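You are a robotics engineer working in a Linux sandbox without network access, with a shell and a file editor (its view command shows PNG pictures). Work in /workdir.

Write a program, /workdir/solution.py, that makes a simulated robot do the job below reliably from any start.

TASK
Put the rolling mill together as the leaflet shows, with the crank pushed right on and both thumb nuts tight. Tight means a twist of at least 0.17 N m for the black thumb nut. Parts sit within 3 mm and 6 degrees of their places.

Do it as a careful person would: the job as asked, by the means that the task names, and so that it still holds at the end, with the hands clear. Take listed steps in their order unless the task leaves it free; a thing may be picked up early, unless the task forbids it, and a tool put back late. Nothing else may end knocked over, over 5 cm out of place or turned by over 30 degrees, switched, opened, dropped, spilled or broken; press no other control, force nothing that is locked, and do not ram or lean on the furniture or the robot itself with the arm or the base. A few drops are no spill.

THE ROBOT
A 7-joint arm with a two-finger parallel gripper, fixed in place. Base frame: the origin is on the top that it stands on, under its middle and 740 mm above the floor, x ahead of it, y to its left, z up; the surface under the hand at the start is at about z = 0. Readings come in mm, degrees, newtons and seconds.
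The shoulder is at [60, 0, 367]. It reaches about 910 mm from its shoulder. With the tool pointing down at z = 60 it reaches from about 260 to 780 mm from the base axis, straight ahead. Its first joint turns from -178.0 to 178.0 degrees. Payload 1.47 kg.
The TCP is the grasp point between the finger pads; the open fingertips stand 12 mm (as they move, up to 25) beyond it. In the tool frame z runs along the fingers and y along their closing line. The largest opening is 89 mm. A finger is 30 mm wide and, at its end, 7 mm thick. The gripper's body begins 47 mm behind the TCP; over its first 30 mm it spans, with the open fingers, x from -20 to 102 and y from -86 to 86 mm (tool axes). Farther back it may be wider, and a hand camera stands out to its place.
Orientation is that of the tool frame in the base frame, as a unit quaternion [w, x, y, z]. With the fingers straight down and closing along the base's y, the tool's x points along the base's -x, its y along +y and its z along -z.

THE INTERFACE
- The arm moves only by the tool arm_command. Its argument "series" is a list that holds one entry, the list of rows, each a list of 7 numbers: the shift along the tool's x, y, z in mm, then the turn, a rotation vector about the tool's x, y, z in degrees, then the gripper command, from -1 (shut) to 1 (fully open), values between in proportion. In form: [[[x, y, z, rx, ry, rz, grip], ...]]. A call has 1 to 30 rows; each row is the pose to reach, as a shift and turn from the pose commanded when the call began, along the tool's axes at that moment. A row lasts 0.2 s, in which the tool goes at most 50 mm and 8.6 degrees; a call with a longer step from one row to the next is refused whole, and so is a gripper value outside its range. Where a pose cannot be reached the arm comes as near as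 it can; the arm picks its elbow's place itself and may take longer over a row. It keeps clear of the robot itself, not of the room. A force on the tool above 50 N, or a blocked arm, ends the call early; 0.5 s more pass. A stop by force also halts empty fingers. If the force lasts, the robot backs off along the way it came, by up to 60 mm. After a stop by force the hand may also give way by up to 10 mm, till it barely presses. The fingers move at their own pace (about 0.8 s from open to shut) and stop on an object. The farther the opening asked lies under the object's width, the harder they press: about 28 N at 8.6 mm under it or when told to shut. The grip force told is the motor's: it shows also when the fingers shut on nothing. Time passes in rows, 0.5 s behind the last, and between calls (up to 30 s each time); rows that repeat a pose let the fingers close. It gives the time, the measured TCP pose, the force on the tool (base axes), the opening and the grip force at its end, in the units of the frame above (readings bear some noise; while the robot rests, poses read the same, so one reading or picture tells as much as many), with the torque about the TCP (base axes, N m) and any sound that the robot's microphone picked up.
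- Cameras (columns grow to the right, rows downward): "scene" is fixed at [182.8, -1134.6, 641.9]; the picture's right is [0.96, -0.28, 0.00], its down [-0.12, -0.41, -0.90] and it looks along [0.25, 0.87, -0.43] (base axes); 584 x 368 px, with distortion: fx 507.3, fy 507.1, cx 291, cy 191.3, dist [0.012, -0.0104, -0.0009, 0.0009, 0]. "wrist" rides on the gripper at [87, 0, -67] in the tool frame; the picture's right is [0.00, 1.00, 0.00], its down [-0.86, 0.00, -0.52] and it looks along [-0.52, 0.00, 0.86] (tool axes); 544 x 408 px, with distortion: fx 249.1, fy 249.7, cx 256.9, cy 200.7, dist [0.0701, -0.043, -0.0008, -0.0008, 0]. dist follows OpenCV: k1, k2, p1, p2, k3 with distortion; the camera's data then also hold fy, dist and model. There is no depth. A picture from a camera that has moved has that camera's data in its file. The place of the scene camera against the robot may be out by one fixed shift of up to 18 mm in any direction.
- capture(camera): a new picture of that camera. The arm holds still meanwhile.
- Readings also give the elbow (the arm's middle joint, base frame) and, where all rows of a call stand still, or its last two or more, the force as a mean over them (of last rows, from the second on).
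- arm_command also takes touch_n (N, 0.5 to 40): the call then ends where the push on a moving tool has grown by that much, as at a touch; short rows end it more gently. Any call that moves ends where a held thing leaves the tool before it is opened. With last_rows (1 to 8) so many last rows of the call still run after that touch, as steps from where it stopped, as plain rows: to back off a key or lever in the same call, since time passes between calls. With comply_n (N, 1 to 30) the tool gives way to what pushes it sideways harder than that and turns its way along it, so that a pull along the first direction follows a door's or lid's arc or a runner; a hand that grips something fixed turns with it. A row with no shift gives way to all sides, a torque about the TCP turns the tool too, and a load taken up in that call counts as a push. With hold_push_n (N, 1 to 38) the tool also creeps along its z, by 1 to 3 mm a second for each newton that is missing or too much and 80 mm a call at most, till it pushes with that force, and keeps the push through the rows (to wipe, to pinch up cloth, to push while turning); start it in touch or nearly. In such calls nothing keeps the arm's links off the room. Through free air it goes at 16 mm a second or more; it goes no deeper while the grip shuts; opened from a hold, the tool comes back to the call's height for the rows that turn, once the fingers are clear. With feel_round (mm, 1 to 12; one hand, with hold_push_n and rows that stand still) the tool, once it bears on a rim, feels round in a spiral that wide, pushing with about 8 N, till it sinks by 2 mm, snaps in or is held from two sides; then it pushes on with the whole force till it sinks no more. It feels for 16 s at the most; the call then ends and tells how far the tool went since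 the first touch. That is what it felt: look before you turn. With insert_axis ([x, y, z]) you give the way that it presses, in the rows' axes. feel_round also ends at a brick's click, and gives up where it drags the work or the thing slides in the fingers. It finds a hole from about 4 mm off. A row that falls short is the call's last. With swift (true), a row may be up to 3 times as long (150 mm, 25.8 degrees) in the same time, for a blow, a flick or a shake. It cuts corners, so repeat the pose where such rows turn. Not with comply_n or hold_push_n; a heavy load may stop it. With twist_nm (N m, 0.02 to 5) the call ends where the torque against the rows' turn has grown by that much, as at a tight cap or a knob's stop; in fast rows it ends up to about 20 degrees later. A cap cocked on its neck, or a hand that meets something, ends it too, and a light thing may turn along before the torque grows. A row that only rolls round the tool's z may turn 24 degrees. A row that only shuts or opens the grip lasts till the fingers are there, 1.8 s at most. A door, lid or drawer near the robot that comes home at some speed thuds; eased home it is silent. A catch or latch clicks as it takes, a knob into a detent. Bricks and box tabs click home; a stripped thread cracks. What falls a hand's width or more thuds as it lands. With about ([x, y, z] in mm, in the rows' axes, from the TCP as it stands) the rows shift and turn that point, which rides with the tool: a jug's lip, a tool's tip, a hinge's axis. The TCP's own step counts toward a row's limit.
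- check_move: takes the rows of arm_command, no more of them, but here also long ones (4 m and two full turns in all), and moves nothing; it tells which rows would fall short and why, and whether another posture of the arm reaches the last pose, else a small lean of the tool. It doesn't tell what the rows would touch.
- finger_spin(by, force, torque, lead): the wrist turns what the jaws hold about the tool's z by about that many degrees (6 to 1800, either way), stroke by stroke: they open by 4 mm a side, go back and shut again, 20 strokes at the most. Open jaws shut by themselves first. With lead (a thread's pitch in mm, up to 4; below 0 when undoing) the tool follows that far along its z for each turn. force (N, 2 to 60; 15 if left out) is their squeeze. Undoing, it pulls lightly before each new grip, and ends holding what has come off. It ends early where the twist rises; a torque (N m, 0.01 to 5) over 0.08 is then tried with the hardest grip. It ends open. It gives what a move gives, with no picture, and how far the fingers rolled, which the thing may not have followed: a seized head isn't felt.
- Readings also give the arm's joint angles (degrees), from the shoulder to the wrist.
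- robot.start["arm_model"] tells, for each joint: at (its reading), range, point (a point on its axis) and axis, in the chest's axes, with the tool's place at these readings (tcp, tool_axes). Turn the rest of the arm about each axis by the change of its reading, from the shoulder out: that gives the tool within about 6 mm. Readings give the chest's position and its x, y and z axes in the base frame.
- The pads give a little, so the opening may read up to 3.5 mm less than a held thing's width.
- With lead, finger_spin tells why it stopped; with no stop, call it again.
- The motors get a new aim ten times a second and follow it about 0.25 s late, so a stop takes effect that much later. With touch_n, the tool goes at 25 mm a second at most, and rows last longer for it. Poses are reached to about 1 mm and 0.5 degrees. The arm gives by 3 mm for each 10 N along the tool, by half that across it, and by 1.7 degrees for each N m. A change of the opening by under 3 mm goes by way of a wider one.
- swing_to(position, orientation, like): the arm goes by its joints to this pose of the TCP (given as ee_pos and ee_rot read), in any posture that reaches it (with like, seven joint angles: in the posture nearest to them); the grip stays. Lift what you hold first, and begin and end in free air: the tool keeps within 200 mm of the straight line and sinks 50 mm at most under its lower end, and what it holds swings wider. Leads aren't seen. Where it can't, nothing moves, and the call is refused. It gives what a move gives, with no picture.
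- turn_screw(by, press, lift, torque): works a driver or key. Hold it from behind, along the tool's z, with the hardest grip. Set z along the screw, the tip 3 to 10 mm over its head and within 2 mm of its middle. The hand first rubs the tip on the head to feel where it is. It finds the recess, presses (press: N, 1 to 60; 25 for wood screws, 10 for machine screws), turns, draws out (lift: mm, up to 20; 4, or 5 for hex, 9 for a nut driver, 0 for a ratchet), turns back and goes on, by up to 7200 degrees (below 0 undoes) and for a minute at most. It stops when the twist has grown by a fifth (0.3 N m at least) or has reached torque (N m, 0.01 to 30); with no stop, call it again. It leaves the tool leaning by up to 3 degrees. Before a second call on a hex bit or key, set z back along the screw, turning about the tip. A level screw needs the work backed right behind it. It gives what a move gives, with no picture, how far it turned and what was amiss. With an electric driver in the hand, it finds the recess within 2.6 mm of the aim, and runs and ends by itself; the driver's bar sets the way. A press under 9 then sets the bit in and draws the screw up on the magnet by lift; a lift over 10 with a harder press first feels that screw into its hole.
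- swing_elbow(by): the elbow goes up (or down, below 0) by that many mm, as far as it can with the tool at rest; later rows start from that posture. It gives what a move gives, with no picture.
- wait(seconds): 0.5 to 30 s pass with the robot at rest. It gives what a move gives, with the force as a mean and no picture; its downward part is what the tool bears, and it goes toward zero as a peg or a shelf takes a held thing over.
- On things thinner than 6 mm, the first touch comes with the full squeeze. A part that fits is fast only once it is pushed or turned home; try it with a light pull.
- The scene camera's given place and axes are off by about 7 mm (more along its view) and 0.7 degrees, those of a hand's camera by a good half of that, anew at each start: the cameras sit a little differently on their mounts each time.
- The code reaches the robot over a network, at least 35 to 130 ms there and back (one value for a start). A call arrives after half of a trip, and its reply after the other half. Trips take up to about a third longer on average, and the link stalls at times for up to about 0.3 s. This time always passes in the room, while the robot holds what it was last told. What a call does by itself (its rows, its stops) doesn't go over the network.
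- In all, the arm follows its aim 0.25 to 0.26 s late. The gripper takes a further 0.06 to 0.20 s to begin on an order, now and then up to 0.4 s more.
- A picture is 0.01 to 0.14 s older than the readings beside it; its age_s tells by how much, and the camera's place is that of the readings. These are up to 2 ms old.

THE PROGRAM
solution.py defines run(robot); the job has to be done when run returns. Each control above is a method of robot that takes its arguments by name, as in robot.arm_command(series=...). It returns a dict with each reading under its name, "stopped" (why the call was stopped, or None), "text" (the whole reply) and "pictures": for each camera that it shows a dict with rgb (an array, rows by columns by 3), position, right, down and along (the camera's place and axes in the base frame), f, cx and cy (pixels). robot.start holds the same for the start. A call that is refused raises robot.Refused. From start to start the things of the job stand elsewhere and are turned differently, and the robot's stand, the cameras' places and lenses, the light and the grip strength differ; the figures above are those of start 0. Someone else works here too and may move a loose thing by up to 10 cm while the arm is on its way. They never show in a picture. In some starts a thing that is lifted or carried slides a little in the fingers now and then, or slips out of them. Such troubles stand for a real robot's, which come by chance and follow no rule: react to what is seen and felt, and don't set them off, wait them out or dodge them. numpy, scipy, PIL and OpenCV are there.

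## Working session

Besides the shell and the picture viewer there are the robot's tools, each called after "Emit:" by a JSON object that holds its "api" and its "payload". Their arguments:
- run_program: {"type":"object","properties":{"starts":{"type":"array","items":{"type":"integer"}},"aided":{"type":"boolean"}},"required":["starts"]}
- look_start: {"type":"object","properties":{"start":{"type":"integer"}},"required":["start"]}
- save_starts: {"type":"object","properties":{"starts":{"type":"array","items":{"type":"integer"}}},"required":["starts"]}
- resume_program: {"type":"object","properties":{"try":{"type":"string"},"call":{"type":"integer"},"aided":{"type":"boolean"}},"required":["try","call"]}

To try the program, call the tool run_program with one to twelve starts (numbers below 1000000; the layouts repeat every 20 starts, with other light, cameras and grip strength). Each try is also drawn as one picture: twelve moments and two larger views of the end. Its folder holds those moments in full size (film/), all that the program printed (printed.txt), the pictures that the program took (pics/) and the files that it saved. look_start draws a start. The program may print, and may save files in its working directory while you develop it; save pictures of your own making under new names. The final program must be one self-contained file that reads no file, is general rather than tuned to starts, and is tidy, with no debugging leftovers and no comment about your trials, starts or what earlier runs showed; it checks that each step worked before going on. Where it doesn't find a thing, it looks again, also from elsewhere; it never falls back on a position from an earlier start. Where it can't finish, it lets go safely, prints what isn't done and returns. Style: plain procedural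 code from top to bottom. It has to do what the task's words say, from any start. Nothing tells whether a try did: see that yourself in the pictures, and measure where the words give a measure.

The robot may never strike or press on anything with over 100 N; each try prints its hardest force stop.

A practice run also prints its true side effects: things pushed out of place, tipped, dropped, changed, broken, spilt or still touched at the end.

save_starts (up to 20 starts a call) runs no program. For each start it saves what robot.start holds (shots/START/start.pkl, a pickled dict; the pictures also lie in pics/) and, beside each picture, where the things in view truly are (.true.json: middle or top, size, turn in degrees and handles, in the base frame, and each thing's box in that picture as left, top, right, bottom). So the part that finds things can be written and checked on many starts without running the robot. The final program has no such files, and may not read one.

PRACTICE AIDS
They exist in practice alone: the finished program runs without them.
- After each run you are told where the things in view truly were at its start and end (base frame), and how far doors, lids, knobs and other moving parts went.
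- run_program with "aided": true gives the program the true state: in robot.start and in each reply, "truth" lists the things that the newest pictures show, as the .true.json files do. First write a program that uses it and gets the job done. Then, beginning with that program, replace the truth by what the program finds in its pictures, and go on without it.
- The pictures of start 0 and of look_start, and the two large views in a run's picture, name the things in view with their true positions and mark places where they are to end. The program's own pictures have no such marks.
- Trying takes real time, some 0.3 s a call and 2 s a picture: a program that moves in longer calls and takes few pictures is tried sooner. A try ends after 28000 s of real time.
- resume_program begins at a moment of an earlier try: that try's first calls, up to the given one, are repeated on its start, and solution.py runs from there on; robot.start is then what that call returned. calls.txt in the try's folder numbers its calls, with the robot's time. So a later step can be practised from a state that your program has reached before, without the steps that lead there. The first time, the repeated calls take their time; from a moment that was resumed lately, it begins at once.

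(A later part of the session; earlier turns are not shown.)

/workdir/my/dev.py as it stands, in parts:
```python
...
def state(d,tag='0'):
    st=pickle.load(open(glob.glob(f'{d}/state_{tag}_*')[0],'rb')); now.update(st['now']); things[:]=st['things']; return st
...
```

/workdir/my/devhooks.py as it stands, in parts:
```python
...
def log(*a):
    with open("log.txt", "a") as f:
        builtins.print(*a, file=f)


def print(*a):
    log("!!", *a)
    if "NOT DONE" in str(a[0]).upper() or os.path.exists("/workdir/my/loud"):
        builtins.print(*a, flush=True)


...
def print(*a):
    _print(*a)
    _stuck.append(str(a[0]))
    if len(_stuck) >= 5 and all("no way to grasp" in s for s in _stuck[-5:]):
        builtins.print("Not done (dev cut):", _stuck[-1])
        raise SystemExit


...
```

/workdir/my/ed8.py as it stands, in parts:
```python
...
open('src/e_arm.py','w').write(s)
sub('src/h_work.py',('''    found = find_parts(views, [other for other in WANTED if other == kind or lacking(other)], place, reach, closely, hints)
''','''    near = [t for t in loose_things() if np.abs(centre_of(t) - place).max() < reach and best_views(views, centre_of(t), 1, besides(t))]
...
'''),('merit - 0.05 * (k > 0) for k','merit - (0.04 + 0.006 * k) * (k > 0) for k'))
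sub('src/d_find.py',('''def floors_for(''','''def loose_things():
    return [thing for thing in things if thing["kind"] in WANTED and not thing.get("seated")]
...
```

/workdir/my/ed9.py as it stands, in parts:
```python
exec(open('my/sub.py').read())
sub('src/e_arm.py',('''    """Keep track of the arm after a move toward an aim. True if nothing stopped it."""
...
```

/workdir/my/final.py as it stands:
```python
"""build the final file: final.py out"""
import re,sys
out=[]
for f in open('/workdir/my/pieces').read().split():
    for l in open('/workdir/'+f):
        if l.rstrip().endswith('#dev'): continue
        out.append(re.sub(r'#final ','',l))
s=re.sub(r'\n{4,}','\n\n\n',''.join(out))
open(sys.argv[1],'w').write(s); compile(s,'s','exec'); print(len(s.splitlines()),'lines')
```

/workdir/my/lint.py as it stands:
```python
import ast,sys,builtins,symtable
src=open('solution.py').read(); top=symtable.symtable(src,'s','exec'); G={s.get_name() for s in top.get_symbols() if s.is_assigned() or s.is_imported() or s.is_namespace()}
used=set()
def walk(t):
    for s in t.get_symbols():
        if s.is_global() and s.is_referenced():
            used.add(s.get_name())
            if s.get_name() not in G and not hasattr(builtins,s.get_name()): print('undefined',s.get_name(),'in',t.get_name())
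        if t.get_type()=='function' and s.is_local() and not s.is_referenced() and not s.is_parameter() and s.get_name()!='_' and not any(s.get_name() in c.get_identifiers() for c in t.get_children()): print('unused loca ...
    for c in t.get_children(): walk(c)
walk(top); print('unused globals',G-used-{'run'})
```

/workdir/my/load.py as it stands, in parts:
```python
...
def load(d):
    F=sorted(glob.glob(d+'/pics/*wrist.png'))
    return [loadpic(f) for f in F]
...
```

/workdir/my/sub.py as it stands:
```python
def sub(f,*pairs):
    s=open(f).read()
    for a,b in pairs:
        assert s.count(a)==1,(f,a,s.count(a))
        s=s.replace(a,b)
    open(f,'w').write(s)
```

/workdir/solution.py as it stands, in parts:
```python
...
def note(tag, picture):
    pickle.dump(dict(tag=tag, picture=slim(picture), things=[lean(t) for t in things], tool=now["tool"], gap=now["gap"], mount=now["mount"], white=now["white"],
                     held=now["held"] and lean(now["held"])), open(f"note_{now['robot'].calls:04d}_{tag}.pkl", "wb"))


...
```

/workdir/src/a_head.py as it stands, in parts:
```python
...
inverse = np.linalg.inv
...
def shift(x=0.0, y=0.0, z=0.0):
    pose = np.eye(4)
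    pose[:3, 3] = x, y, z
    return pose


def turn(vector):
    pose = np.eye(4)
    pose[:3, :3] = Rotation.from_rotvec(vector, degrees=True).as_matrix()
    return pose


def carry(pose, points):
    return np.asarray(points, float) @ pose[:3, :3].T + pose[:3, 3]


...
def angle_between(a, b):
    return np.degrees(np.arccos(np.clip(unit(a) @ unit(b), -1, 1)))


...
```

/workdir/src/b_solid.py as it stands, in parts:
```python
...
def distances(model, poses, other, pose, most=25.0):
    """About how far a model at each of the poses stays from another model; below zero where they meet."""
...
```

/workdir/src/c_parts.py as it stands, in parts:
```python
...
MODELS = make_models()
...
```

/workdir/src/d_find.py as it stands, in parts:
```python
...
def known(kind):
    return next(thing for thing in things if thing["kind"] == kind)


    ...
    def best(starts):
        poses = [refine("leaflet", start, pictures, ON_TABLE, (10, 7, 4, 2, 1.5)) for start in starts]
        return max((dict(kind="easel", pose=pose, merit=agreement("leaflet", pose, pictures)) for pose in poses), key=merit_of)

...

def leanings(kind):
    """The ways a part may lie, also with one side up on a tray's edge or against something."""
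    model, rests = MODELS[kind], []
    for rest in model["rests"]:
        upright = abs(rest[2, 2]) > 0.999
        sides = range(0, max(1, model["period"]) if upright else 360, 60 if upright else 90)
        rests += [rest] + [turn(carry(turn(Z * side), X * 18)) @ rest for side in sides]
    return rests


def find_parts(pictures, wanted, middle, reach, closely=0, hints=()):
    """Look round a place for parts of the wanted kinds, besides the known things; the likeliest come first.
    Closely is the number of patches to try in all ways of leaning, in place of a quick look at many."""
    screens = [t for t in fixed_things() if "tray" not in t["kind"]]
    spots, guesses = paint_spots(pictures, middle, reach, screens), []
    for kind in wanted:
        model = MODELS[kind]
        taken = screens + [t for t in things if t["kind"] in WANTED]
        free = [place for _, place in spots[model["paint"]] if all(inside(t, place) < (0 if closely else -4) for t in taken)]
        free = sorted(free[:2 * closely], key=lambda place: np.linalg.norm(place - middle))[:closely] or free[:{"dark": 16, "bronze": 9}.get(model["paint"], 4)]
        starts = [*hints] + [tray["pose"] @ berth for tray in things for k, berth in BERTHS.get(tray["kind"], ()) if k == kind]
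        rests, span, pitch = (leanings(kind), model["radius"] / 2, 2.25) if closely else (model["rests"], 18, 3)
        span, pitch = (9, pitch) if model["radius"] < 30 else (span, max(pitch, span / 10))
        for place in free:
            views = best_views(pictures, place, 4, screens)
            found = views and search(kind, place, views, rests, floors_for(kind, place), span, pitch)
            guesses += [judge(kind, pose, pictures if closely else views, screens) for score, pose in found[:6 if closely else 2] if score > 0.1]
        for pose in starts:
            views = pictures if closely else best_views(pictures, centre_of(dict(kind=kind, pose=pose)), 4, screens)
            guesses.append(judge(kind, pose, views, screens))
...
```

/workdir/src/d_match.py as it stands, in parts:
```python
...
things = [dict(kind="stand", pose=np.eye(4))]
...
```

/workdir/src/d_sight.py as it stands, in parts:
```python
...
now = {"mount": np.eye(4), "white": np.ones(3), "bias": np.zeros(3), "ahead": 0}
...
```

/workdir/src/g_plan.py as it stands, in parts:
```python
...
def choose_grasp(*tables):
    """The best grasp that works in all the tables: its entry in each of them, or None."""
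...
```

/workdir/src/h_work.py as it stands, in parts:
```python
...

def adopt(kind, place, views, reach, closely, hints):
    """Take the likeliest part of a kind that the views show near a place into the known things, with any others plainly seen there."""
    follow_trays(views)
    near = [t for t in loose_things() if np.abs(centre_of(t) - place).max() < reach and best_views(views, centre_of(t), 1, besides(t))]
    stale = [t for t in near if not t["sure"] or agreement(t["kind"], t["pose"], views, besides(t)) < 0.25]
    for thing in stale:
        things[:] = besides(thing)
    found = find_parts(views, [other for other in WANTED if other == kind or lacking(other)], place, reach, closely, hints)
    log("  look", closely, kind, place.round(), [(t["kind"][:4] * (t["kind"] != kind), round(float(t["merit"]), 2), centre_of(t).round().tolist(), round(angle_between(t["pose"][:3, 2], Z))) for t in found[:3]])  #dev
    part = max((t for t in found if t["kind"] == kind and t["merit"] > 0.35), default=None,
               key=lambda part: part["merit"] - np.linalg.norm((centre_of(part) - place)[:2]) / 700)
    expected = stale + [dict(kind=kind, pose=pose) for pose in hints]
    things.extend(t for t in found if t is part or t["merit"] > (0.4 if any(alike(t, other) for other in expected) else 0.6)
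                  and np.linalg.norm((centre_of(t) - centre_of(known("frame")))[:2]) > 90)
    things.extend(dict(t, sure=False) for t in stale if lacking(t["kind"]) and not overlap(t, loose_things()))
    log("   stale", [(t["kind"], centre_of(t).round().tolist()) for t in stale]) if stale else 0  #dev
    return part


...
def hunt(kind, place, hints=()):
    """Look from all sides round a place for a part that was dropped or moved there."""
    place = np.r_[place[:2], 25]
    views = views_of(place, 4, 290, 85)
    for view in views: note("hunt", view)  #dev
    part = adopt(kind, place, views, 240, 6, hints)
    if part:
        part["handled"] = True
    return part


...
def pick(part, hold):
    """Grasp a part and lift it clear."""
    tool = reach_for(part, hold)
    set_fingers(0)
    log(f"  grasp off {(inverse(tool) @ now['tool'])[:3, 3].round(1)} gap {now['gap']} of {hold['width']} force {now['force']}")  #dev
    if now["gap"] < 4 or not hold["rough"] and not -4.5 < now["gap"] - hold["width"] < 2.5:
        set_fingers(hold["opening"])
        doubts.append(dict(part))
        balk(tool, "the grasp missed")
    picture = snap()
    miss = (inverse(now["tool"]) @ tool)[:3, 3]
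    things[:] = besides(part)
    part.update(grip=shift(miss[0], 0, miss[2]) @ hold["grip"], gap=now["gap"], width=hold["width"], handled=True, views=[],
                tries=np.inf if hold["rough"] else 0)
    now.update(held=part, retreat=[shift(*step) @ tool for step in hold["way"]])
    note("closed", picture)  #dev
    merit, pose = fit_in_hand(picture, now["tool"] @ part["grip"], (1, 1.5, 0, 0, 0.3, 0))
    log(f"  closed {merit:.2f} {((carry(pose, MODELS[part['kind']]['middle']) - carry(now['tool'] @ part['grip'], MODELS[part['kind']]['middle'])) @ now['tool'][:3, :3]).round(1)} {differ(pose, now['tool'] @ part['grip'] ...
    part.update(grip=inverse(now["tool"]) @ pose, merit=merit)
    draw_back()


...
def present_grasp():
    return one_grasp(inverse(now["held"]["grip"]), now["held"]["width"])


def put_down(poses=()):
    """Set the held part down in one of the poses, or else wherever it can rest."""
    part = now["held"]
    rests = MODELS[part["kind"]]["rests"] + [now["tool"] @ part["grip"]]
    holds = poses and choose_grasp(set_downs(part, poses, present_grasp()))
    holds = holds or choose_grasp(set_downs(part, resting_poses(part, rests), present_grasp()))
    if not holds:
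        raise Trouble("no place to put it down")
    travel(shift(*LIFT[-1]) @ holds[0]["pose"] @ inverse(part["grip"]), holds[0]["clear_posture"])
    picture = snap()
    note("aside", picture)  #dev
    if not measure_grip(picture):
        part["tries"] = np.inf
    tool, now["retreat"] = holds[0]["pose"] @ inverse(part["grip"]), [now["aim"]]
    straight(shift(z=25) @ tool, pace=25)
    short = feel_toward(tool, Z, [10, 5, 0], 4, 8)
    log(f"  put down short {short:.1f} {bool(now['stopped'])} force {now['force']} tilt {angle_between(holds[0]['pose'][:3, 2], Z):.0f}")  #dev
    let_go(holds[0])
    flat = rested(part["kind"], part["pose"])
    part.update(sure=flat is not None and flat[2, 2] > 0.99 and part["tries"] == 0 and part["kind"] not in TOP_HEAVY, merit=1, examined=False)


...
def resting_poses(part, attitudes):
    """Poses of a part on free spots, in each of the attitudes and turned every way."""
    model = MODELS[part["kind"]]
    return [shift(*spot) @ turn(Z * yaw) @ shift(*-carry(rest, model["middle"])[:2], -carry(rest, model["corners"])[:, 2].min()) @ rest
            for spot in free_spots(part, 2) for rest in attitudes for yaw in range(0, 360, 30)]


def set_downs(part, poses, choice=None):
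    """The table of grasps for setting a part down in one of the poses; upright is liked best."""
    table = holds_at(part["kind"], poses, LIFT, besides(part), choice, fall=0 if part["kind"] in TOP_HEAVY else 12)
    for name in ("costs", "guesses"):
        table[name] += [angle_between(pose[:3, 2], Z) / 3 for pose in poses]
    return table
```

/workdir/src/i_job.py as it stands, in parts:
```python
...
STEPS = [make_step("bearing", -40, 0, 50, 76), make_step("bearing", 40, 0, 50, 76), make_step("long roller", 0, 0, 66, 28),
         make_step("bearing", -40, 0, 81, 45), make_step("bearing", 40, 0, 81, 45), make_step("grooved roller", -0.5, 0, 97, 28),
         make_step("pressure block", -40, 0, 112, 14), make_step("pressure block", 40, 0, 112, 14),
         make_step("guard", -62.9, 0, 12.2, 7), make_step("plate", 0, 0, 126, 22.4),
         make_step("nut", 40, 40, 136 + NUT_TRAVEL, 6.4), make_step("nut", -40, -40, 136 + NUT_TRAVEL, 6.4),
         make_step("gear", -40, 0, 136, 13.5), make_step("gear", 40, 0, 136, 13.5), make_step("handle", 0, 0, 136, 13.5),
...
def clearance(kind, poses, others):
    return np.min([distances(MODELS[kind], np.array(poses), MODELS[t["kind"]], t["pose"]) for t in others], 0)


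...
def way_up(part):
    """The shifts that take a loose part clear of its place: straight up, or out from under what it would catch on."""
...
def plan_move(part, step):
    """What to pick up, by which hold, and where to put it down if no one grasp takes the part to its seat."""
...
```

```bash
cd /workdir && export OMP_NUM_THREADS=1 OPENBLAS_NUM_THREADS=1 && cat >> my/r188.py <<'E'
things[:]=keep+[best]
t=time.time()
print([w.round() for w in way_up(best)], distances(MODELS['grooved roller'], best["pose"][None], MODELS["frame"], known("frame")["pose"]))
save=lambda *a:0
try:
    p,h,a=plan_move(best,STEPS[5]); print(p['kind'],h['cost'],h['rough'],bool(a),h['way'],angle_between((h['pose']@inverse(h['grip']))[:3,2],-Z))
except Trouble as e: print(e)
print(time.time()-t)
for up in (0,10,20,40,60,100,140): print(up,[round(float(clearance('grooved roller',[shift(z=up)@best['pose']],[o])[0]),1) for o in (known('frame'),dict(known('easel'),kind='leaflet'),known('easel'))])
E
python3 my/r188.py | tail -11
```

```text
[(0.66, [410.0, 132.0, 28.0]), (0.61, [394.0, 168.0, 100.0]), (0.32, [390.0, 296.0, 50.0]), (0.3, [554.0, 12.0, 12.0]), (0.29, [374.0, 268.0, 28.0]), (0.29, [454.0, -84.0, 50.0]), (0.28, [486.0, 120.0, 12.0]), (0.27, [346.0, 164.0, 12.0]), (0.26, [386.0, 204.0, 100.0]), (0.25, [422.0, 200.0, 28.0]), (0.24, [594.0, 176.0, 12.0]), (0.24, [430.0, 328.0, 28.0])]
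[array([ 0.,  0., 20.]), array([-42.,  15.,  21.]), array([-42.,  15.,  60.])] [-1.58169633]
grooved roller 4.09154733649898 False True [array([ 0.,  0., 20.]), array([ 0.,  0., 50.]), array([  0.        ,   0.        , 141.12882648])] 23.8781590716819
7.539942026138306
0 [-1.6, -0.7, -0.7]
10 [-1.6, 4.3, 4.2]
20 [-1.6, 9.2, 9.1]
40 [-1.5, 19.1, 18.9]
60 [4.8, 25.0, 25.0]
100 [15.3, 25.0, 25.0]
140 [25.0, 25.0, 25.0]
```

```bash
cd /workdir && export OMP_NUM_THREADS=1 OPENBLAS_NUM_THREADS=1 && cat my/sub.py && python3 - <<'E'
exec(open('my/sub.py').read())
sub('src/d_find.py',
('''def leanings(kind):
    """The ways a part may lie, also with one side up on a tray's edge or against something."""''',
'''def leanings(kind, leans):
    """The ways a part may lie, also with one side up by some angles, on a tray's edge or against something."""'''),
('''[turn(carry(turn(Z * side), X * 18)) @ rest for side in sides]''','''[turn(carry(turn(Z * side), X * lean)) @ rest for side in sides for lean in leans]'''),
('''def find_parts(pictures, wanted, middle, reach, closely=0, hints=()):''','''def find_parts(pictures, wanted, middle, reach, closely=0, hints=(), leans=(18,)):'''),
('''(leanings(kind), model["radius"] / 2, 2.25)''','''(leanings(kind, leans), model["radius"] / 2, 2.25)'''))
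sub('src/h_work.py',
('''def adopt(kind, place, views, reach, closely, hints):''','''def adopt(kind, place, views, reach, closely, hints, leans=(18,)):'''),
('''place, reach, closely, hints)
    log(''','''place, reach, closely, hints, leans)
    log('''),
('''    part = adopt(kind, place, views, 240, 6, hints)
''','''    part = adopt(kind, place, views, 240, 6, hints) or adopt(kind, place, views, 240, 4, hints, (36, 54))
'''),
('''    rests = MODELS[part["kind"]]["rests"] + [now["tool"] @ part["grip"]]
    holds = poses and choose_grasp(set_downs(part, poses, present_grasp()))
    holds = holds or choose_grasp(set_downs(part, resting_poses(part, rests), present_grasp()))
''','''    holds = poses and choose_grasp(set_downs(part, poses, present_grasp()))
    for attitudes in (MODELS[part["kind"]]["rests"] + [now["tool"] @ part["grip"]], [part["pose"]], [turn(X * 180) @ part["grip"]]):
        holds = holds or choose_grasp(set_downs(part, resting_poses(part, attitudes), present_grasp()))
'''),
('''    """Set the held part down in one of the poses, or else wherever it can rest."""''','''    """Set the held part down in one of the poses, or else as it can rest, as it lay before, or as it hangs from an upright hand."""'''))
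E
cat > my/r180.py <<'E'
exec(open('my/replay.py').read())
d='runs/046_start180'
state(d,'end')
part=now['held']; print(part['kind'],part['tries'],angle_between(now['tool'][:3,2],-Z))
for attitudes in (MODELS[part["kind"]]["rests"] + [now["tool"] @ part["grip"]], [part["pose"]], [turn(X * 180) @ part["grip"]]):
    h=choose_grasp(set_downs(part, resting_poses(part, attitudes), present_grasp()))
    print(h and (h[0]['cost'],h[0]['pose'][:3,3].round(),angle_between(h[0]['pose'][:3,2],Z)))
E
python3 my/r180.py
```

```text
def sub(f,*pairs):
    s=open(f).read()
    for a,b in pairs:
        assert s.count(a)==1,(f,a,s.count(a))
        s=s.replace(a,b)
    open(f,'w').write(s)
nut inf 60.118847665664745
None
None
(np.float64(19.12909578169736), array([ 439., -146.,   15.]), np.float64(57.387261209718524))
```

```bash
cd /workdir && export OMP_NUM_THREADS=1 OPENBLAS_NUM_THREADS=1 && cat >> my/r180.py <<'E'
print(part['pose'].round(2)); print(part['grip'].round(2)); print(now['tool'].round(2))
T=set_downs(part, resting_poses(part, [part['pose']]), present_grasp())
print(T['costs'].round(1)); tools=T['tools'][0]; print([round(angle_between(t[:3,2],-Z)) for t in tools[:3]], tools[0].round(2))
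print(choose_grasp(T)); print(T['costs'].round(1))
E
python3 my/r180.py | tail -32
```

```text
nut inf 60.118847665664745
None
None
(np.float64(19.12909578169736), array([ 439., -146.,   15.]), np.float64(57.387261209718524))
[[ 1.6000e-01 -6.8000e-01 -7.2000e-01  4.2604e+02]
 [ 1.7000e-01 -7.0000e-01  7.0000e-01 -1.5646e+02]
 [-9.7000e-01 -2.3000e-01 -0.0000e+00  2.0200e+01]
 [ 0.0000e+00  0.0000e+00  0.0000e+00  1.0000e+00]]
[[ 0.54  0.   -0.84 -4.13]
 [ 0.   -1.    0.   -0.57]
 [-0.84  0.   -0.54 29.29]
 [ 0.    0.    0.    1.  ]]
[[-2.0000e-02 -1.0000e+00  3.0000e-02  5.3744e+02]
 [-5.0000e-01  3.0000e-02  8.7000e-01 -3.2200e+01]
 [-8.7000e-01  0.0000e+00 -5.0000e-01  1.7232e+02]
 [ 0.0000e+00  0.0000e+00  0.0000e+00  1.0000e+00]]
[[inf inf inf inf inf inf inf inf inf inf inf inf inf inf inf inf inf inf
  inf inf inf inf inf inf]]
[145, 145, 145] [[ 6.9000e-01  6.8000e-01  2.5000e-01  4.3487e+02]
 [-5.0000e-01  7.0000e-01 -5.2000e-01 -1.3499e+02]
 [-5.2000e-01  2.3000e-01  8.2000e-01  6.1800e+00]
 [ 0.0000e+00  0.0000e+00  0.0000e+00  1.0000e+00]]
None
[[inf inf inf inf inf inf inf inf inf inf inf inf inf inf inf inf inf inf
  inf inf inf inf inf inf]]
```

```bash
cd /workdir && export OMP_NUM_THREADS=1 OPENBLAS_NUM_THREADS=1 && python3 - <<'E'
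exec(open('my/sub.py').read())
sub('src/h_work.py',
('''    part.update(grip=shift(miss[0], 0, miss[2]) @ hold["grip"], gap=now["gap"], width=hold["width"], handled=True, views=[],
                tries=np.inf if hold["rough"] else 0)''','''    part.update(pose=tool @ hold["grip"], grip=shift(miss[0], 0, miss[2]) @ hold["grip"], gap=now["gap"], width=hold["width"],
                handled=True, views=[], tries=np.inf if hold["rough"] else 0)'''))
E
rm -f my/stress.txt my/nospin; python3 my/final.py solution.py && python3 my/lint.py | grep -v "unused local"; wc -l solution.py; grep -c "#dev\|log(\|note(" solution.py; python3 -c "import solution"; cp solution.py my/final_047.py; df -h /workdir | tail -1
```

```text
1988 lines
unused globals set()
1988 solution.py
1
/dev/vda        252G   25G   58G  30% /
```

```bash
cd /workdir && grep -n "#dev\|log(\|note(" solution.py
```

```text
409:    key = (*np.round(local / span * 12).tolist(), round(np.log(span) * 4))
```

Emit:
{"api": "run_program", "payload": {"starts": [200,201,202,203,204,205,206,207]}}

```text
start 200: the program ran to its end; ended at 1200 s after 566 calls; force stops 0; side effects: none; picture: runs/047_start200/film.png
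truly, at the start (base frame, mm): rolling mill frame middle [527.0, 38.0, 74.0], turned 48.0 degrees; bronze bearing block middle [308.0, -263.0, 24.0], turned -111.0 degrees; bronze bearing block middle [267.0, -351.0, 16.0], turned -9.0 degrees; bronze bearing block middle [424.0, 161.0, 16.0], turned -18.0 degrees; bronze bearing block middle [425.0, -71.0, 24.0], turned -41.0 degrees; long shaft roller middle [243.0, -50.0, 28.0], turned 46.0 degrees; steel pressure block middle [381.0, -180.0, 14.0], turned -39.0 degrees; grooved roller middle [280.0, -105.0, 28.0], turned 46.0 degrees; steel pressure block middle [336.0, 26.0, 14.0], turned 155.0 degrees; yellow gear guard middle [412.0, 77.0, 9.0], turned -15.0 degrees; mill top plate middle [525.0, 234.0, 26.0], turned 135.0 degrees; brass adjusting gear middle [646.0, 136.0, 21.0], turned 45.0 degrees; brass adjusting gear middle [706.0, 196.0, 21.0], turned 45.0 degrees; red adjusting handle middle [763.0, 405.0, 12.0], turned 142.0 degrees; rolling mill crank middle [768.0, 258.0, 37.0], turned 21.0 degrees; black thumb nut middle [638.0, -5.0, 8.0], turned -97.0 degrees
truly, at the end (base frame, mm): rolling mill frame middle [526.0, 38.0, 74.0], turned 48.0 degrees; long shaft roller middle [542.0, 56.0, 66.0], turned 48.0 degrees; steel pressure block middle [510.0, 19.0, 118.0], turned -132.0 degrees; yellow gear guard middle [495.0, 3.0, 66.0], turned 48.0 degrees; mill top plate middle [537.0, 50.0, 138.0], turned -133.0 degrees; brass adjusting gear middle [564.0, 79.0, 141.0], turned 33.0 degrees; brass adjusting gear middle [510.0, 20.0, 141.0], turned 18.0 degrees; red adjusting handle middle [537.0, 50.0, 162.0], turned -132.0 degrees; rolling mill crank middle [588.0, 106.0, 47.0], turned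 47.0 degrees; black thumb nut middle [540.0, -7.0, 143.0], turned 148.0 degrees; black thumb nut middle [533.0, 106.0, 143.0], turned 109.0 degrees; rolling mill leaflet middle [307.0, 255.0, 133.0], turned 43.0 degrees; roller board middle [308.0, -124.0, 15.0], turned 46.0 degrees; gear board middle [677.0, 224.0, 40.0], turned 45.0 degrees
crank: it slipped in the fingers or out of them

start 201: the program ran to its end; ended at 1048 s after 470 calls; force stops 0; side effects: none; picture: runs/047_start201/film.png
truly, at the start (base frame, mm): rolling mill frame middle [414.0, 136.0, 74.0], turned -42.0 degrees; bronze bearing block middle [498.0, 1.0, 16.0], turned 22.0 degrees; bronze bearing block middle [335.0, -276.0, 19.0], turned 134.0 degrees; bronze bearing block middle [533.0, 164.0, 16.0], turned -22.0 degrees; bronze bearing block middle [472.0, 267.0, 16.0], turned 40.0 degrees; long shaft roller middle [254.0, 5.0, 28.0], turned 45.0 degrees; steel pressure block middle [652.0, 46.0, 6.0], turned 56.0 degrees; grooved roller middle [290.0, -51.0, 28.0], turned 45.0 degrees; steel pressure block middle [610.0, 138.0, 6.0], turned -179.0 degrees; yellow gear guard middle [369.0, -156.0, 62.0], turned -42.0 degrees; mill top plate middle [583.0, 289.0, 28.0], turned 119.0 degrees; brass adjusting gear middle [666.0, 226.0, 21.0], turned 44.0 degrees; brass adjusting gear middle [727.0, 286.0, 21.0], turned 44.0 degrees; red adjusting handle middle [782.0, 144.0, 26.0], turned -161.0 degrees; rolling mill crank middle [704.0, 475.0, 37.0], turned 168.0 degrees; black thumb nut middle [740.0, 203.0, 16.0], turned 73.0 degrees
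truly, at the end (base frame, mm): rolling mill frame middle [414.0, 136.0, 74.0], turned -42.0 degrees; bronze bearing block middle [396.0, 153.0, 66.0], turned 138.0 degrees; bronze bearing block middle [455.0, 99.0, 97.0], turned 138.0 degrees; bronze bearing block middle [455.0, 99.0, 66.0], turned -42.0 degrees; bronze bearing block middle [396.0, 153.0, 97.0], turned 138.0 degrees; long shaft roller middle [432.0, 120.0, 66.0], turned -43.0 degrees; steel pressure block middle [395.0, 153.0, 118.0], turned 138.0 degrees; grooved roller middle [422.0, 130.0, 97.0], turned -42.0 degrees; steel pressure block middle [455.0, 100.0, 118.0], turned -42.0 degrees; mill top plate middle [426.0, 126.0, 138.0], turned -42.0 degrees; brass adjusting gear middle [396.0, 152.0, 141.0], turned 108.0 degrees; brass adjusting gear middle [455.0, 98.0, 141.0], turned -87.0 degrees; red adjusting handle middle [426.0, 126.0, 162.0], turned 138.0 degrees; rolling mill crank middle [482.0, 75.0, 47.0], turned -43.0 degrees; black thumb nut middle [369.0, 123.0, 143.0], turned 172.0 degrees; black thumb nut middle [482.0, 129.0, 143.0], turned 180.0 degrees
bearing: it slipped in the fingers or out of them
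pressure block: the grasp missed
pressure block: it has turned in the fingers
guard: it slipped in the fingers or out of them

start 202: the program ran to its end; ended at 2226 s after 999 calls; force stops 0; side effects: mill winder on the floor; picture: runs/047_start202/film.png
truly, at the start (base frame, mm): rolling mill frame middle [525.0, 56.0, 74.0], turned 48.0 degrees; bronze bearing block middle [586.0, -72.0, 16.0], turned -81.0 degrees; bronze bearing block middle [312.0, -230.0, 24.0], turned -97.0 degrees; bronze bearing block middle [398.0, -286.0, 24.0], turned -84.0 degrees; bronze bearing block middle [680.0, 73.0, 16.0], turned 156.0 degrees; long shaft roller middle [325.0, -66.0, 28.0], turned 45.0 degrees; steel pressure block middle [675.0, -7.0, 6.0], turned -172.0 degrees; grooved roller middle [361.0, -122.0, 28.0], turned 45.0 degrees; steel pressure block middle [220.0, -275.0, 6.0], turned 14.0 degrees; yellow gear guard middle [447.0, 125.0, 54.0], turned 129.0 degrees; mill top plate middle [639.0, 204.0, 28.0], turned -45.0 degrees; brass adjusting gear middle [729.0, 153.0, 21.0], turned 45.0 degrees; brass adjusting gear middle [790.0, 212.0, 21.0], turned 45.0 degrees; red adjusting handle middle [658.0, 365.0, 26.0], turned 129.0 degrees; rolling mill crank middle [844.0, 239.0, 37.0], turned 118.0 degrees; black thumb nut middle [764.0, 71.0, 16.0], turned -162.0 degrees
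truly, at the end (base frame, mm): rolling mill frame middle [525.0, 56.0, 74.0], turned 48.0 degrees; bronze bearing block middle [508.0, 36.0, 66.0], turned -132.0 degrees; bronze bearing block middle [562.0, 97.0, 66.0], turned -132.0 degrees; bronze bearing block middle [562.0, 97.0, 97.0], turned -132.0 degrees; bronze bearing block middle [508.0, 36.0, 97.0], turned 48.0 degrees; long shaft roller middle [541.0, 72.0, 66.0], turned 48.0 degrees; grooved roller middle [532.0, 62.0, 97.0], turned 48.0 degrees; steel pressure block middle [561.0, 97.0, 118.0], turned 48.0 degrees; yellow gear guard middle [494.0, 20.0, 66.0], turned 48.0 degrees; mill top plate middle [535.0, 68.0, 138.0], turned 48.0 degrees; brass adjusting gear middle [509.0, 37.0, 141.0], turned 18.0 degrees; brass adjusting gear middle [561.0, 98.0, 141.0], turned -57.0 degrees; red adjusting handle middle [535.0, 68.0, 162.0], turned -131.0 degrees; black thumb nut middle [532.0, 123.0, 143.0], turned 148.0 degrees; black thumb nut middle [538.0, 10.0, 143.0], turned 125.0 degrees; rolling mill leaflet middle [356.0, 247.0, 133.0], turned 44.0 degrees
long roller: it slipped in the fingers or out of them
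crank: it slipped in the fingers or out of them
crank: no way to grasp it
crank: no way to grasp it
crank: no way to grasp it
crank: the grasp missed
crank: the grasp missed
Not done: crank (the crank couldn't be fitted)

start 203: the program ran to its end; ended at 1062 s after 462 calls; force stops 0; side effects: none; picture: runs/047_start203/film.png
truly, at the start (base frame, mm): rolling mill frame middle [513.0, 50.0, 74.0], turned 52.0 degrees; bronze bearing block middle [400.0, -374.0, 16.0], turned 31.0 degrees; bronze bearing block middle [339.0, -322.0, 24.0], turned -152.0 degrees; bronze bearing block middle [302.0, -255.0, 24.0], turned -158.0 degrees; bronze bearing block middle [512.0, -195.0, 24.0], turned -2.0 degrees; long shaft roller middle [289.0, -101.0, 28.0], turned 45.0 degrees; steel pressure block middle [478.0, -265.0, 12.0], turned -78.0 degrees; grooved roller middle [325.0, -157.0, 28.0], turned 45.0 degrees; steel pressure block middle [301.0, -396.0, 6.0], turned 117.0 degrees; yellow gear guard middle [542.0, -93.0, 54.0], turned -121.0 degrees; mill top plate middle [824.0, 271.0, 20.0], turned -153.0 degrees; brass adjusting gear middle [697.0, 110.0, 21.0], turned 45.0 degrees; brass adjusting gear middle [757.0, 170.0, 21.0], turned 45.0 degrees; red adjusting handle middle [652.0, -16.0, 26.0], turned 50.0 degrees; rolling mill crank middle [697.0, 424.0, 23.0], turned -73.0 degrees; black thumb nut middle [670.0, 46.0, 8.0], turned 125.0 degrees
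truly, at the end (base frame, mm): rolling mill frame middle [513.0, 50.0, 74.0], turned 52.0 degrees; bronze bearing block middle [546.0, 94.0, 66.0], turned 53.0 degrees; bronze bearing block middle [546.0, 94.0, 97.0], turned -127.0 degrees; bronze bearing block middle [499.0, 31.0, 97.0], turned -127.0 degrees; bronze bearing block middle [498.0, 30.0, 66.0], turned 53.0 degrees; long shaft roller middle [527.0, 68.0, 66.0], turned 54.0 degrees; steel pressure block middle [546.0, 94.0, 118.0], turned -128.0 degrees; grooved roller middle [520.0, 57.0, 97.0], turned 53.0 degrees; steel pressure block middle [498.0, 30.0, 118.0], turned 53.0 degrees; yellow gear guard middle [484.0, 11.0, 66.0], turned 53.0 degrees; mill top plate middle [523.0, 63.0, 138.0], turned -127.0 degrees; brass adjusting gear middle [499.0, 30.0, 141.0], turned 23.0 degrees; brass adjusting gear middle [548.0, 95.0, 141.0], turned 23.0 degrees; red adjusting handle middle [523.0, 63.0, 162.0], turned 54.0 degrees; rolling mill crank middle [568.0, 123.0, 47.0], turned 53.0 degrees; black thumb nut middle [530.0, 6.0, 143.0], turned 55.0 degrees
grooved roller: it slipped in the fingers or out of them
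pressure block: it slipped in the fingers or out of them

start 204: the program ran to its end; ended at 1079 s after 473 calls; force stops 0; side effects: none; picture: runs/047_start204/film.png
truly, at the start (base frame, mm): rolling mill frame middle [586.0, 13.0, 74.0], turned -27.0 degrees; bronze bearing block middle [381.0, 70.0, 16.0], turned 77.0 degrees; bronze bearing block middle [234.0, -250.0, 24.0], turned -174.0 degrees; bronze bearing block middle [284.0, -181.0, 24.0], turned -9.0 degrees; bronze bearing block middle [431.0, 115.0, 16.0], turned 99.0 degrees; long shaft roller middle [242.0, -61.0, 28.0], turned 43.0 degrees; steel pressure block middle [551.0, -121.0, 6.0], turned 146.0 degrees; grooved roller middle [276.0, -118.0, 28.0], turned 43.0 degrees; steel pressure block middle [412.0, -202.0, 14.0], turned 93.0 degrees; yellow gear guard middle [361.0, -352.0, 54.0], turned 155.0 degrees; mill top plate middle [599.0, 239.0, 28.0], turned 45.0 degrees; brass adjusting gear middle [661.0, 145.0, 21.0], turned 45.0 degrees; brass adjusting gear middle [721.0, 205.0, 21.0], turned 45.0 degrees; red adjusting handle middle [483.0, 165.0, 12.0], turned 154.0 degrees; rolling mill crank middle [646.0, 357.0, 37.0], turned 108.0 degrees; black thumb nut middle [766.0, 74.0, 8.0], turned 119.0 degrees
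truly, at the end (base frame, mm): rolling mill frame middle [586.0, 13.0, 74.0], turned -27.0 degrees; bronze bearing block middle [635.0, -12.0, 97.0], turned -27.0 degrees; bronze bearing block middle [565.0, 25.0, 66.0], turned -27.0 degrees; bronze bearing block middle [565.0, 25.0, 97.0], turned 153.0 degrees; bronze bearing block middle [635.0, -12.0, 66.0], turned 153.0 degrees; long shaft roller middle [606.0, 2.0, 66.0], turned -28.0 degrees; grooved roller middle [594.0, 9.0, 97.0], turned -28.0 degrees; yellow gear guard middle [544.0, 36.0, 66.0], turned -27.0 degrees; mill top plate middle [600.0, 6.0, 138.0], turned -27.0 degrees; brass adjusting gear middle [565.0, 25.0, 141.0], turned -41.0 degrees; brass adjusting gear middle [636.0, -12.0, 141.0], turned 48.0 degrees; red adjusting handle middle [601.0, 6.0, 162.0], turned -27.0 degrees; rolling mill crank middle [667.0, -28.0, 47.0], turned -27.0 degrees; black thumb nut middle [546.0, -11.0, 143.0], turned 138.0 degrees; black thumb nut middle [654.0, 24.0, 143.0], turned 56.0 degrees; roller board middle [299.0, -122.0, 15.0], turned 41.0 degrees
bearing: it doesn't lie as it seemed to
bearing: the grasp missed

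start 205: the program ran to its end; ended at 1090 s after 653 calls; force stops 0; side effects: mill pad0 on the floor; picture: runs/047_start205/film.png
truly, at the start (base frame, mm): rolling mill frame middle [518.0, -30.0, 74.0], turned 64.0 degrees; bronze bearing block middle [447.0, -161.0, 20.0], turned -80.0 degrees; bronze bearing block middle [158.0, -225.0, 24.0], turned -61.0 degrees; bronze bearing block middle [238.0, -236.0, 24.0], turned -69.0 degrees; bronze bearing block middle [274.0, -342.0, 21.0], turned -145.0 degrees; long shaft roller middle [178.0, -76.0, 28.0], turned 45.0 degrees; steel pressure block middle [382.0, -238.0, 11.0], turned -97.0 degrees; grooved roller middle [214.0, -132.0, 28.0], turned 45.0 degrees; steel pressure block middle [325.0, -198.0, 14.0], turned -169.0 degrees; yellow gear guard middle [261.0, 52.0, 13.0], turned -160.0 degrees; mill top plate middle [405.0, 112.0, 12.0], turned 136.0 degrees; brass adjusting gear middle [577.0, 154.0, 21.0], turned 35.0 degrees; brass adjusting gear middle [647.0, 203.0, 21.0], turned 35.0 degrees; red adjusting handle middle [650.0, 408.0, 34.0], turned 56.0 degrees; rolling mill crank middle [669.0, 317.0, 37.0], turned -168.0 degrees; black thumb nut middle [666.0, 91.0, 16.0], turned -9.0 degrees
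truly, at the end (base frame, mm): rolling mill frame middle [518.0, -30.0, 74.0], turned 64.0 degrees; bronze bearing block middle [507.0, -53.0, 97.0], turned -116.0 degrees; bronze bearing block middle [543.0, 20.0, 66.0], turned 64.0 degrees; bronze bearing block middle [508.0, -52.0, 66.0], turned -116.0 degrees; bronze bearing block middle [543.0, 20.0, 97.0], turned -116.0 degrees; long shaft roller middle [529.0, -10.0, 66.0], turned 64.0 degrees; steel pressure block middle [642.0, -1074.0, -734.0], turned -126.0 degrees; grooved roller middle [523.0, -21.0, 97.0], turned 64.0 degrees; steel pressure block middle [507.0, -53.0, 118.0], turned -116.0 degrees; yellow gear guard middle [261.0, 52.0, 13.0], turned -160.0 degrees; mill top plate middle [405.0, 112.0, 12.0], turned 136.0 degrees; brass adjusting gear middle [577.0, 154.0, 21.0], turned 35.0 degrees; brass adjusting gear middle [647.0, 203.0, 21.0], turned 35.0 degrees; red adjusting handle middle [650.0, 408.0, 34.0], turned 56.0 degrees; rolling mill crank middle [669.0, 317.0, 37.0], turned -168.0 degrees; black thumb nut middle [666.0, 91.0, 16.0], turned -9.0 degrees
long roller: it has turned in the fingers
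pressure block: it slipped in the fingers or out of them
pressure block: it doesn't lie as it seemed to
pressure block: no way to grasp it
pressure block: it doesn't lie as it seemed to
pressure block: no way to grasp it
pressure block: no way to grasp it
pressure block: no way to grasp it
pressure block: no way to grasp it
pressure block: it doesn't lie as it seemed to
pressure block: no way to grasp it
Not done: pressure block, guard, plate, nut, nut, gear, gear, handle, crank (the pressure block couldn't be fitted)

start 206: the program ran to its end; ended at 1138 s after 508 calls; force stops 0; side effects: none; picture: runs/047_start206/film.png
truly, at the start (base frame, mm): rolling mill frame middle [449.0, 122.0, 74.0], turned 50.0 degrees; bronze bearing block middle [484.0, -151.0, 16.0], turned -80.0 degrees; bronze bearing block middle [517.0, -36.0, 16.0], turned 116.0 degrees; bronze bearing block middle [612.0, 24.0, 16.0], turned -41.0 degrees; bronze bearing block middle [424.0, -206.0, 16.0], turned 22.0 degrees; long shaft roller middle [254.0, 5.0, 28.0], turned 45.0 degrees; steel pressure block middle [339.0, 69.0, 14.0], turned -59.0 degrees; grooved roller middle [290.0, -51.0, 28.0], turned 45.0 degrees; steel pressure block middle [488.0, 6.0, 6.0], turned 112.0 degrees; yellow gear guard middle [376.0, -262.0, 54.0], turned 150.0 degrees; mill top plate middle [630.0, 320.0, 28.0], turned 40.0 degrees; brass adjusting gear middle [683.0, 220.0, 21.0], turned 40.0 degrees; brass adjusting gear middle [748.0, 275.0, 21.0], turned 40.0 degrees; red adjusting handle middle [771.0, 126.0, 26.0], turned 151.0 degrees; rolling mill crank middle [721.0, 416.0, 37.0], turned -43.0 degrees; black thumb nut middle [574.0, 153.0, 8.0], turned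 104.0 degrees
truly, at the end (base frame, mm): rolling mill frame middle [449.0, 122.0, 74.0], turned 50.0 degrees; bronze bearing block middle [484.0, 163.0, 66.0], turned -130.0 degrees; bronze bearing block middle [485.0, 164.0, 97.0], turned 50.0 degrees; long shaft roller middle [464.0, 139.0, 66.0], turned 50.0 degrees; steel pressure block middle [433.0, 102.0, 118.0], turned -130.0 degrees; yellow gear guard middle [419.0, 85.0, 66.0], turned 50.0 degrees; mill top plate middle [460.0, 133.0, 138.0], turned 50.0 degrees; brass adjusting gear middle [434.0, 103.0, 141.0], turned 20.0 degrees; brass adjusting gear middle [486.0, 163.0, 141.0], turned 5.0 degrees; red adjusting handle middle [460.0, 133.0, 162.0], turned -130.0 degrees; rolling mill crank middle [509.0, 191.0, 47.0], turned 50.0 degrees; black thumb nut middle [463.0, 77.0, 143.0], turned 67.0 degrees; black thumb nut middle [454.0, 190.0, 143.0], turned -152.0 degrees; rolling mill leaflet middle [290.0, 292.0, 133.0], turned 45.0 degrees; roller board middle [318.0, -71.0, 15.0], turned 45.0 degrees
crank: it slipped in the fingers or out of them

start 207: the program ran to its end; ended at 1044 s after 474 calls; force stops 0; side effects: none; picture: runs/047_start207/film.png
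truly, at the start (base frame, mm): rolling mill frame middle [566.0, -20.0, 74.0], turned 121.0 degrees; bronze bearing block middle [493.0, -280.0, 24.0], turned -44.0 degrees; bronze bearing block middle [421.0, -430.0, 16.0], turned 81.0 degrees; bronze bearing block middle [356.0, -454.0, 16.0], turned -36.0 degrees; bronze bearing block middle [423.0, -79.0, 24.0], turned 45.0 degrees; long shaft roller middle [320.0, -113.0, 28.0], turned 45.0 degrees; steel pressure block middle [713.0, -86.0, 6.0], turned 84.0 degrees; grooved roller middle [356.0, -168.0, 28.0], turned 45.0 degrees; steel pressure block middle [457.0, -244.0, 14.0], turned -54.0 degrees; yellow gear guard middle [252.0, -313.0, 54.0], turned 179.0 degrees; mill top plate middle [667.0, 141.0, 28.0], turned -103.0 degrees; brass adjusting gear middle [751.0, 71.0, 21.0], turned 44.0 degrees; brass adjusting gear middle [812.0, 130.0, 21.0], turned 44.0 degrees; red adjusting handle middle [784.0, 312.0, 34.0], turned -86.0 degrees; rolling mill crank middle [854.0, 223.0, 37.0], turned -90.0 degrees; black thumb nut middle [670.0, -131.0, 8.0], turned 4.0 degrees
truly, at the end (base frame, mm): rolling mill frame middle [566.0, -20.0, 74.0], turned 121.0 degrees; bronze bearing block middle [538.0, 27.0, 66.0], turned 121.0 degrees; bronze bearing block middle [539.0, 27.0, 97.0], turned -59.0 degrees; long shaft roller middle [555.0, -1.0, 66.0], turned 121.0 degrees; steel pressure block middle [580.0, -41.0, 118.0], turned 121.0 degrees; grooved roller middle [562.0, -13.0, 97.0], turned 121.0 degrees; steel pressure block middle [539.0, 27.0, 118.0], turned -59.0 degrees; yellow gear guard middle [591.0, -61.0, 66.0], turned 120.0 degrees; mill top plate middle [559.0, -7.0, 138.0], turned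 121.0 degrees; brass adjusting gear middle [579.0, -41.0, 141.0], turned 106.0 degrees; brass adjusting gear middle [538.0, 27.0, 141.0], turned 16.0 degrees; red adjusting handle middle [559.0, -7.0, 162.0], turned -59.0 degrees; rolling mill crank middle [519.0, 58.0, 47.0], turned 121.0 degrees; black thumb nut middle [504.0, 7.0, 143.0], turned 7.0 degrees; black thumb nut middle [613.0, -21.0, 143.0], turned -20.0 degrees; rolling mill leaflet middle [442.0, 253.0, 133.0], turned 36.0 degrees
bearing: the grasp missed
pressure block: it slipped in the fingers or out of them
crank: it slipped in the fingers or out of them
```

```bash
cd /workdir && ls runs/047_start202 runs/047_start205 && head -5 runs/047_start202/calls.txt && cat my/last.py | head -20
```

```text
runs/047_start202:
calls.txt
film
film.png
pics
printed.txt
solution.py

runs/047_start205:
calls.txt
film
film.png
pics
printed.txt
solution.py
1 0.9 s arm_command
2 4.4 s swing_to
3 5.8 s swing_to
4 5.9 s capture
5 8.4 s swing_to
import sys,glob,cv2,numpy as np
ims=[]
for d in sorted(glob.glob(f'runs/{sys.argv[1]}_*')):
    f=sorted(glob.glob(d+'/pics/*wrist.png'),key=lambda f:int(f.split('/')[-1].split('_')[0]))[-1]
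    im=cv2.imread(f)[0:260,122:422]; im=((im/255.)**.7*255).astype(np.uint8)
    cv2.putText(im,d.split('start')[1],(3,15),0,.55,(0,255,0),2); ims.append(im)
while len(ims)%4: ims.append(ims[0]*0)
cv2.imwrite('my/t.png',np.vstack([np.hstack(ims[i:i+4]) for i in range(0,len(ims),4)]))
```

View /workdir/runs/047_start202/film.png

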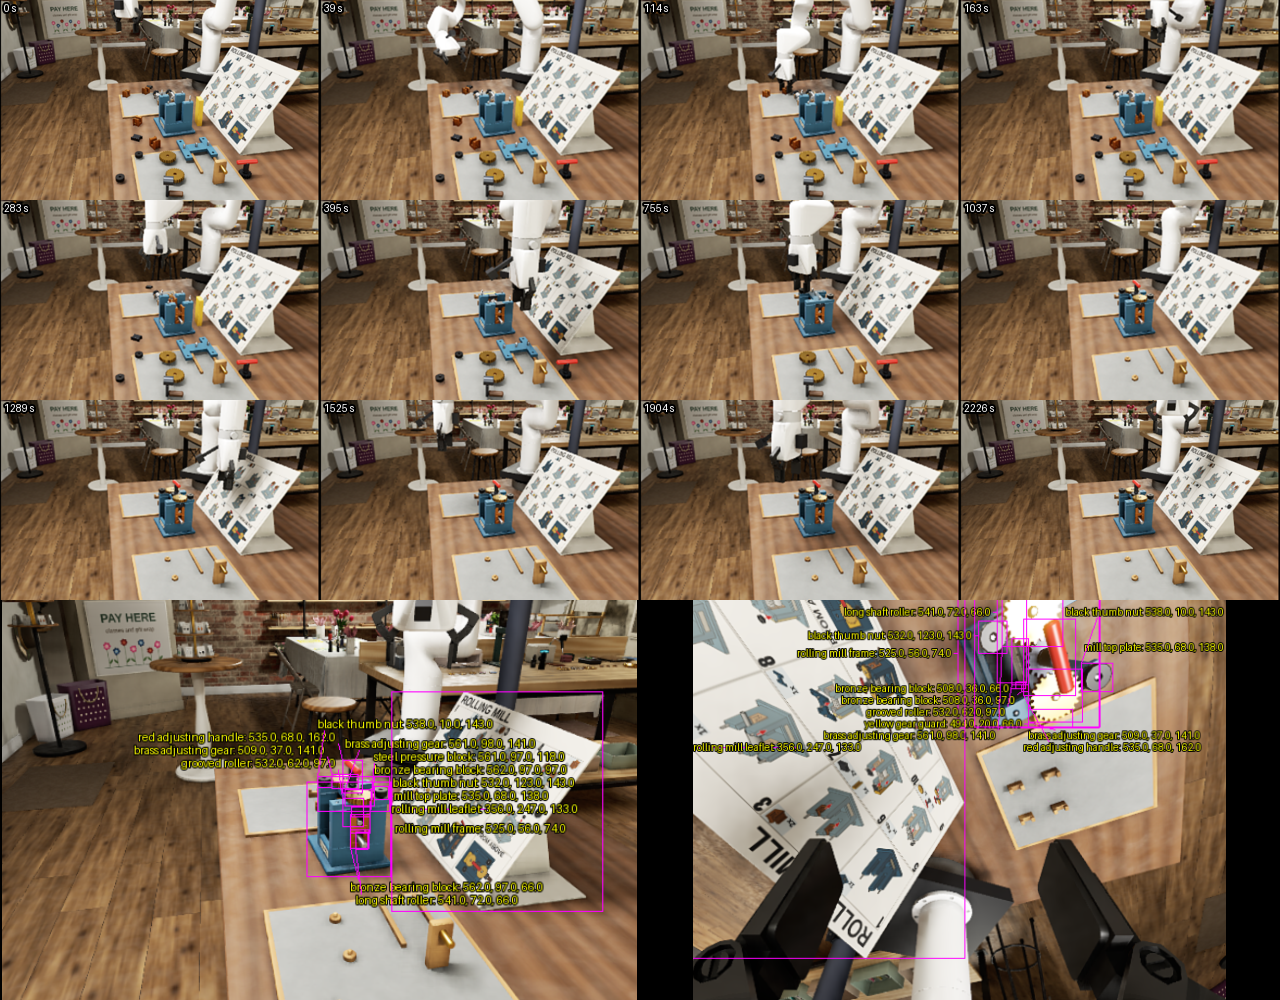

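```bash
cd /workdir && awk '$2>940 && $2<1060' runs/047_start202/calls.txt | tr '\n' ';'; echo; python3 - <<'E'
import glob,json
for d in ('runs/047_start202',):
    fs=sorted(glob.glob(d+'/pics/*wrist.json'),key=lambda f:int(f.split('/')[-1].split('_')[0]))
    caps=[l.split() for l in open(d+'/calls.txt') if 'capture' in l]
    print(len(fs),len(caps))
    for f,c in zip(fs[1:],caps):
        if 930<float(c[1])<1080:
            j=json.load(open(f)); print(f.split('/')[-1],c[:2],[round(v) for v in j['position']],[round(v,2) for v in j['along']])
E
cat runs/047_start202/printed.txt
```

```text
393 941.6 s swing_to;394 941.7 s capture;395 943.0 s swing_to;396 943.0 s capture;397 945.0 s swing_to;398 945.0 s capture;399 946.4 s swing_to;400 946.4 s capture;401 959.1 s swing_to;402 959.1 s capture;403 960.9 s swing_to;404 960.9 s capture;405 968.2 s arm_command;406 970.2 s swing_to;407 971.7 s arm_command;408 971.8 s capture;409 974.5 s swing_to;410 974.5 s capture;411 981.2 s swing_to;412 981.2 s capture;413 983.4 s swing_to;414 983.5 s capture;415 984.8 s swing_to;416 984.8 s capture;417 987.4 s swing_to;418 987.4 s capture;419 988.9 s swing_to;420 988.9 s capture;421 990.4 s swing_to;422 990.5 s capture;423 1004.8 s arm_command;424 1006.9 s swing_to;425 1008.1 s arm_command;426 1008.1 s capture;427 1009.2 s arm_command;428 1011.5 s swing_to;429 1013.8 s swing_to;430 1015.0 s arm_command;431 1015.8 s swing_to;432 1015.8 s capture;433 1022.2 s arm_command;434 1024.6 s swing_to;435 1026.2 s arm_command;436 1026.2 s capture;437 1028.9 s swing_to;438 1029.0 s capture;439 1031.8 s arm_command;440 1034.8 s swing_to;441 1034.9 s capture;442 1036.6 s swing_to;443 1036.7 s capture;444 1037.8 s swing_to;445 1037.9 s capture;446 1039.0 s swing_to;447 1039.0 s capture;448 1040.1 s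 swing_to;449 1040.1 s capture;450 1041.2 s swing_to;451 1041.3 s capture;452 1043.1 s swing_to;453 1043.1 s capture;454 1044.2 s swing_to;455 1044.2 s capture;456 1046.1 s swing_to;457 1046.1 s capture;458 1047.2 s swing_to;459 1047.2 s capture;460 1048.3 s swing_to;461 1048.3 s capture;462 1059.6 s swing_to;
337 336
434_wrist.json ['388', '937.0'] [91, -378, 390] [0.49, 0.16, -0.85]
436_wrist.json ['390', '938.4'] [250, -330, 390] [0.38, 0.36, -0.86]
438_wrist.json ['392', '939.6'] [370, -218, 390] [0.2, 0.48, -0.86]
440_wrist.json ['394', '941.7'] [434, -68, 390] [-0.03, 0.52, -0.86]
442_wrist.json ['396', '943.0'] [427, 97, 390] [-0.24, 0.46, -0.86]
444_wrist.json ['398', '945.0'] [352, 243, 390] [-0.41, 0.31, -0.86]
446_wrist.json ['400', '946.4'] [222, 344, 390] [-0.5, 0.11, -0.86]
448_wrist.json ['402', '959.1'] [235, 311, 343] [-0.39, -0.34, -0.85]
450_wrist.json ['404', '960.9'] [103, 361, 250] [0.15, -0.72, -0.68]
454_wrist.json ['408', '971.8'] [643, 304, 217] [-0.52, -0.01, -0.85]
456_wrist.json ['410', '974.5'] [543, 197, 218] [-0.01, 0.52, -0.86]
458_wrist.json ['412', '981.2'] [549, 184, 208] [-0.27, 0.44, -0.86]
461_wrist.json ['414', '983.5'] [639, 274, 173] [-0.73, -0.02, -0.68]
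463_wrist.json ['416', '984.8'] [645, 275, 274] [-0.52, -0.02, -0.86]
465_wrist.json ['418', '987.4'] [500, 120, 274] [-0.01, 0.52, -0.86]
467_wrist.json ['420', '988.9'] [574, 143, 273] [-0.27, 0.44, -0.86]
469_wrist.json ['422', '990.5'] [627, 199, 273] [-0.45, 0.24, -0.86]
473_wrist.json ['426', '1008.1'] [333, -225, 161] [-0.57, 0.47, -0.68]
479_wrist.json ['432', '1015.8'] [283, -63, 201] [-0.29, -0.36, -0.88]
483_wrist.json ['436', '1026.2'] [502, 152, 218] [-0.0, 0.52, -0.86]
485_wrist.json ['438', '1029.0'] [603, 253, 217] [-0.52, 0.0, -0.86]
488_wrist.json ['441', '1034.9'] [76, 586, 390] [0.51, -0.09, -0.85]
491_wrist.json ['443', '1036.7'] [226, 563, 390] [0.47, -0.22, -0.85]
493_wrist.json ['445', '1037.9'] [366, 500, 390] [0.4, -0.33, -0.85]
495_wrist.json ['447', '1039.0'] [486, 403, 390] [0.29, -0.42, -0.86]
497_wrist.json ['449', '1040.1'] [575, 280, 390] [0.18, -0.49, -0.86]
499_wrist.json ['451', '1041.3'] [629, 136, 390] [0.04, -0.52, -0.85]
501_wrist.json ['453', '1043.1'] [646, -13, 389] [-0.09, -0.51, -0.86]
503_wrist.json ['455', '1044.2'] [622, -166, 391] [-0.22, -0.46, -0.86]
505_wrist.json ['457', '1046.1'] [560, -306, 390] [-0.33, -0.4, -0.86]
507_wrist.json ['459', '1047.2'] [463, -426, 390] [-0.42, -0.29, -0.86]
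509_wrist.json ['461', '1048.3'] [339, -515, 390] [-0.49, -0.18, -0.86]
513_wrist.json ['465', '1061.4'] [466, 83, 179] [-0.43, -0.3, -0.85]
517_wrist.json ['469', '1065.7'] [471, -20, 180] [-0.47, 0.22, -0.85]
522_wrist.json ['474', '1078.3'] [589, 343, 147] [0.73, -0.05, -0.68]
long roller: it slipped in the fingers or out of them
crank: it slipped in the fingers or out of them
crank: no way to grasp it
crank: no way to grasp it
crank: no way to grasp it
crank: the grasp missed
crank: the grasp missed
Not done: crank (the crank couldn't be fitted)
```

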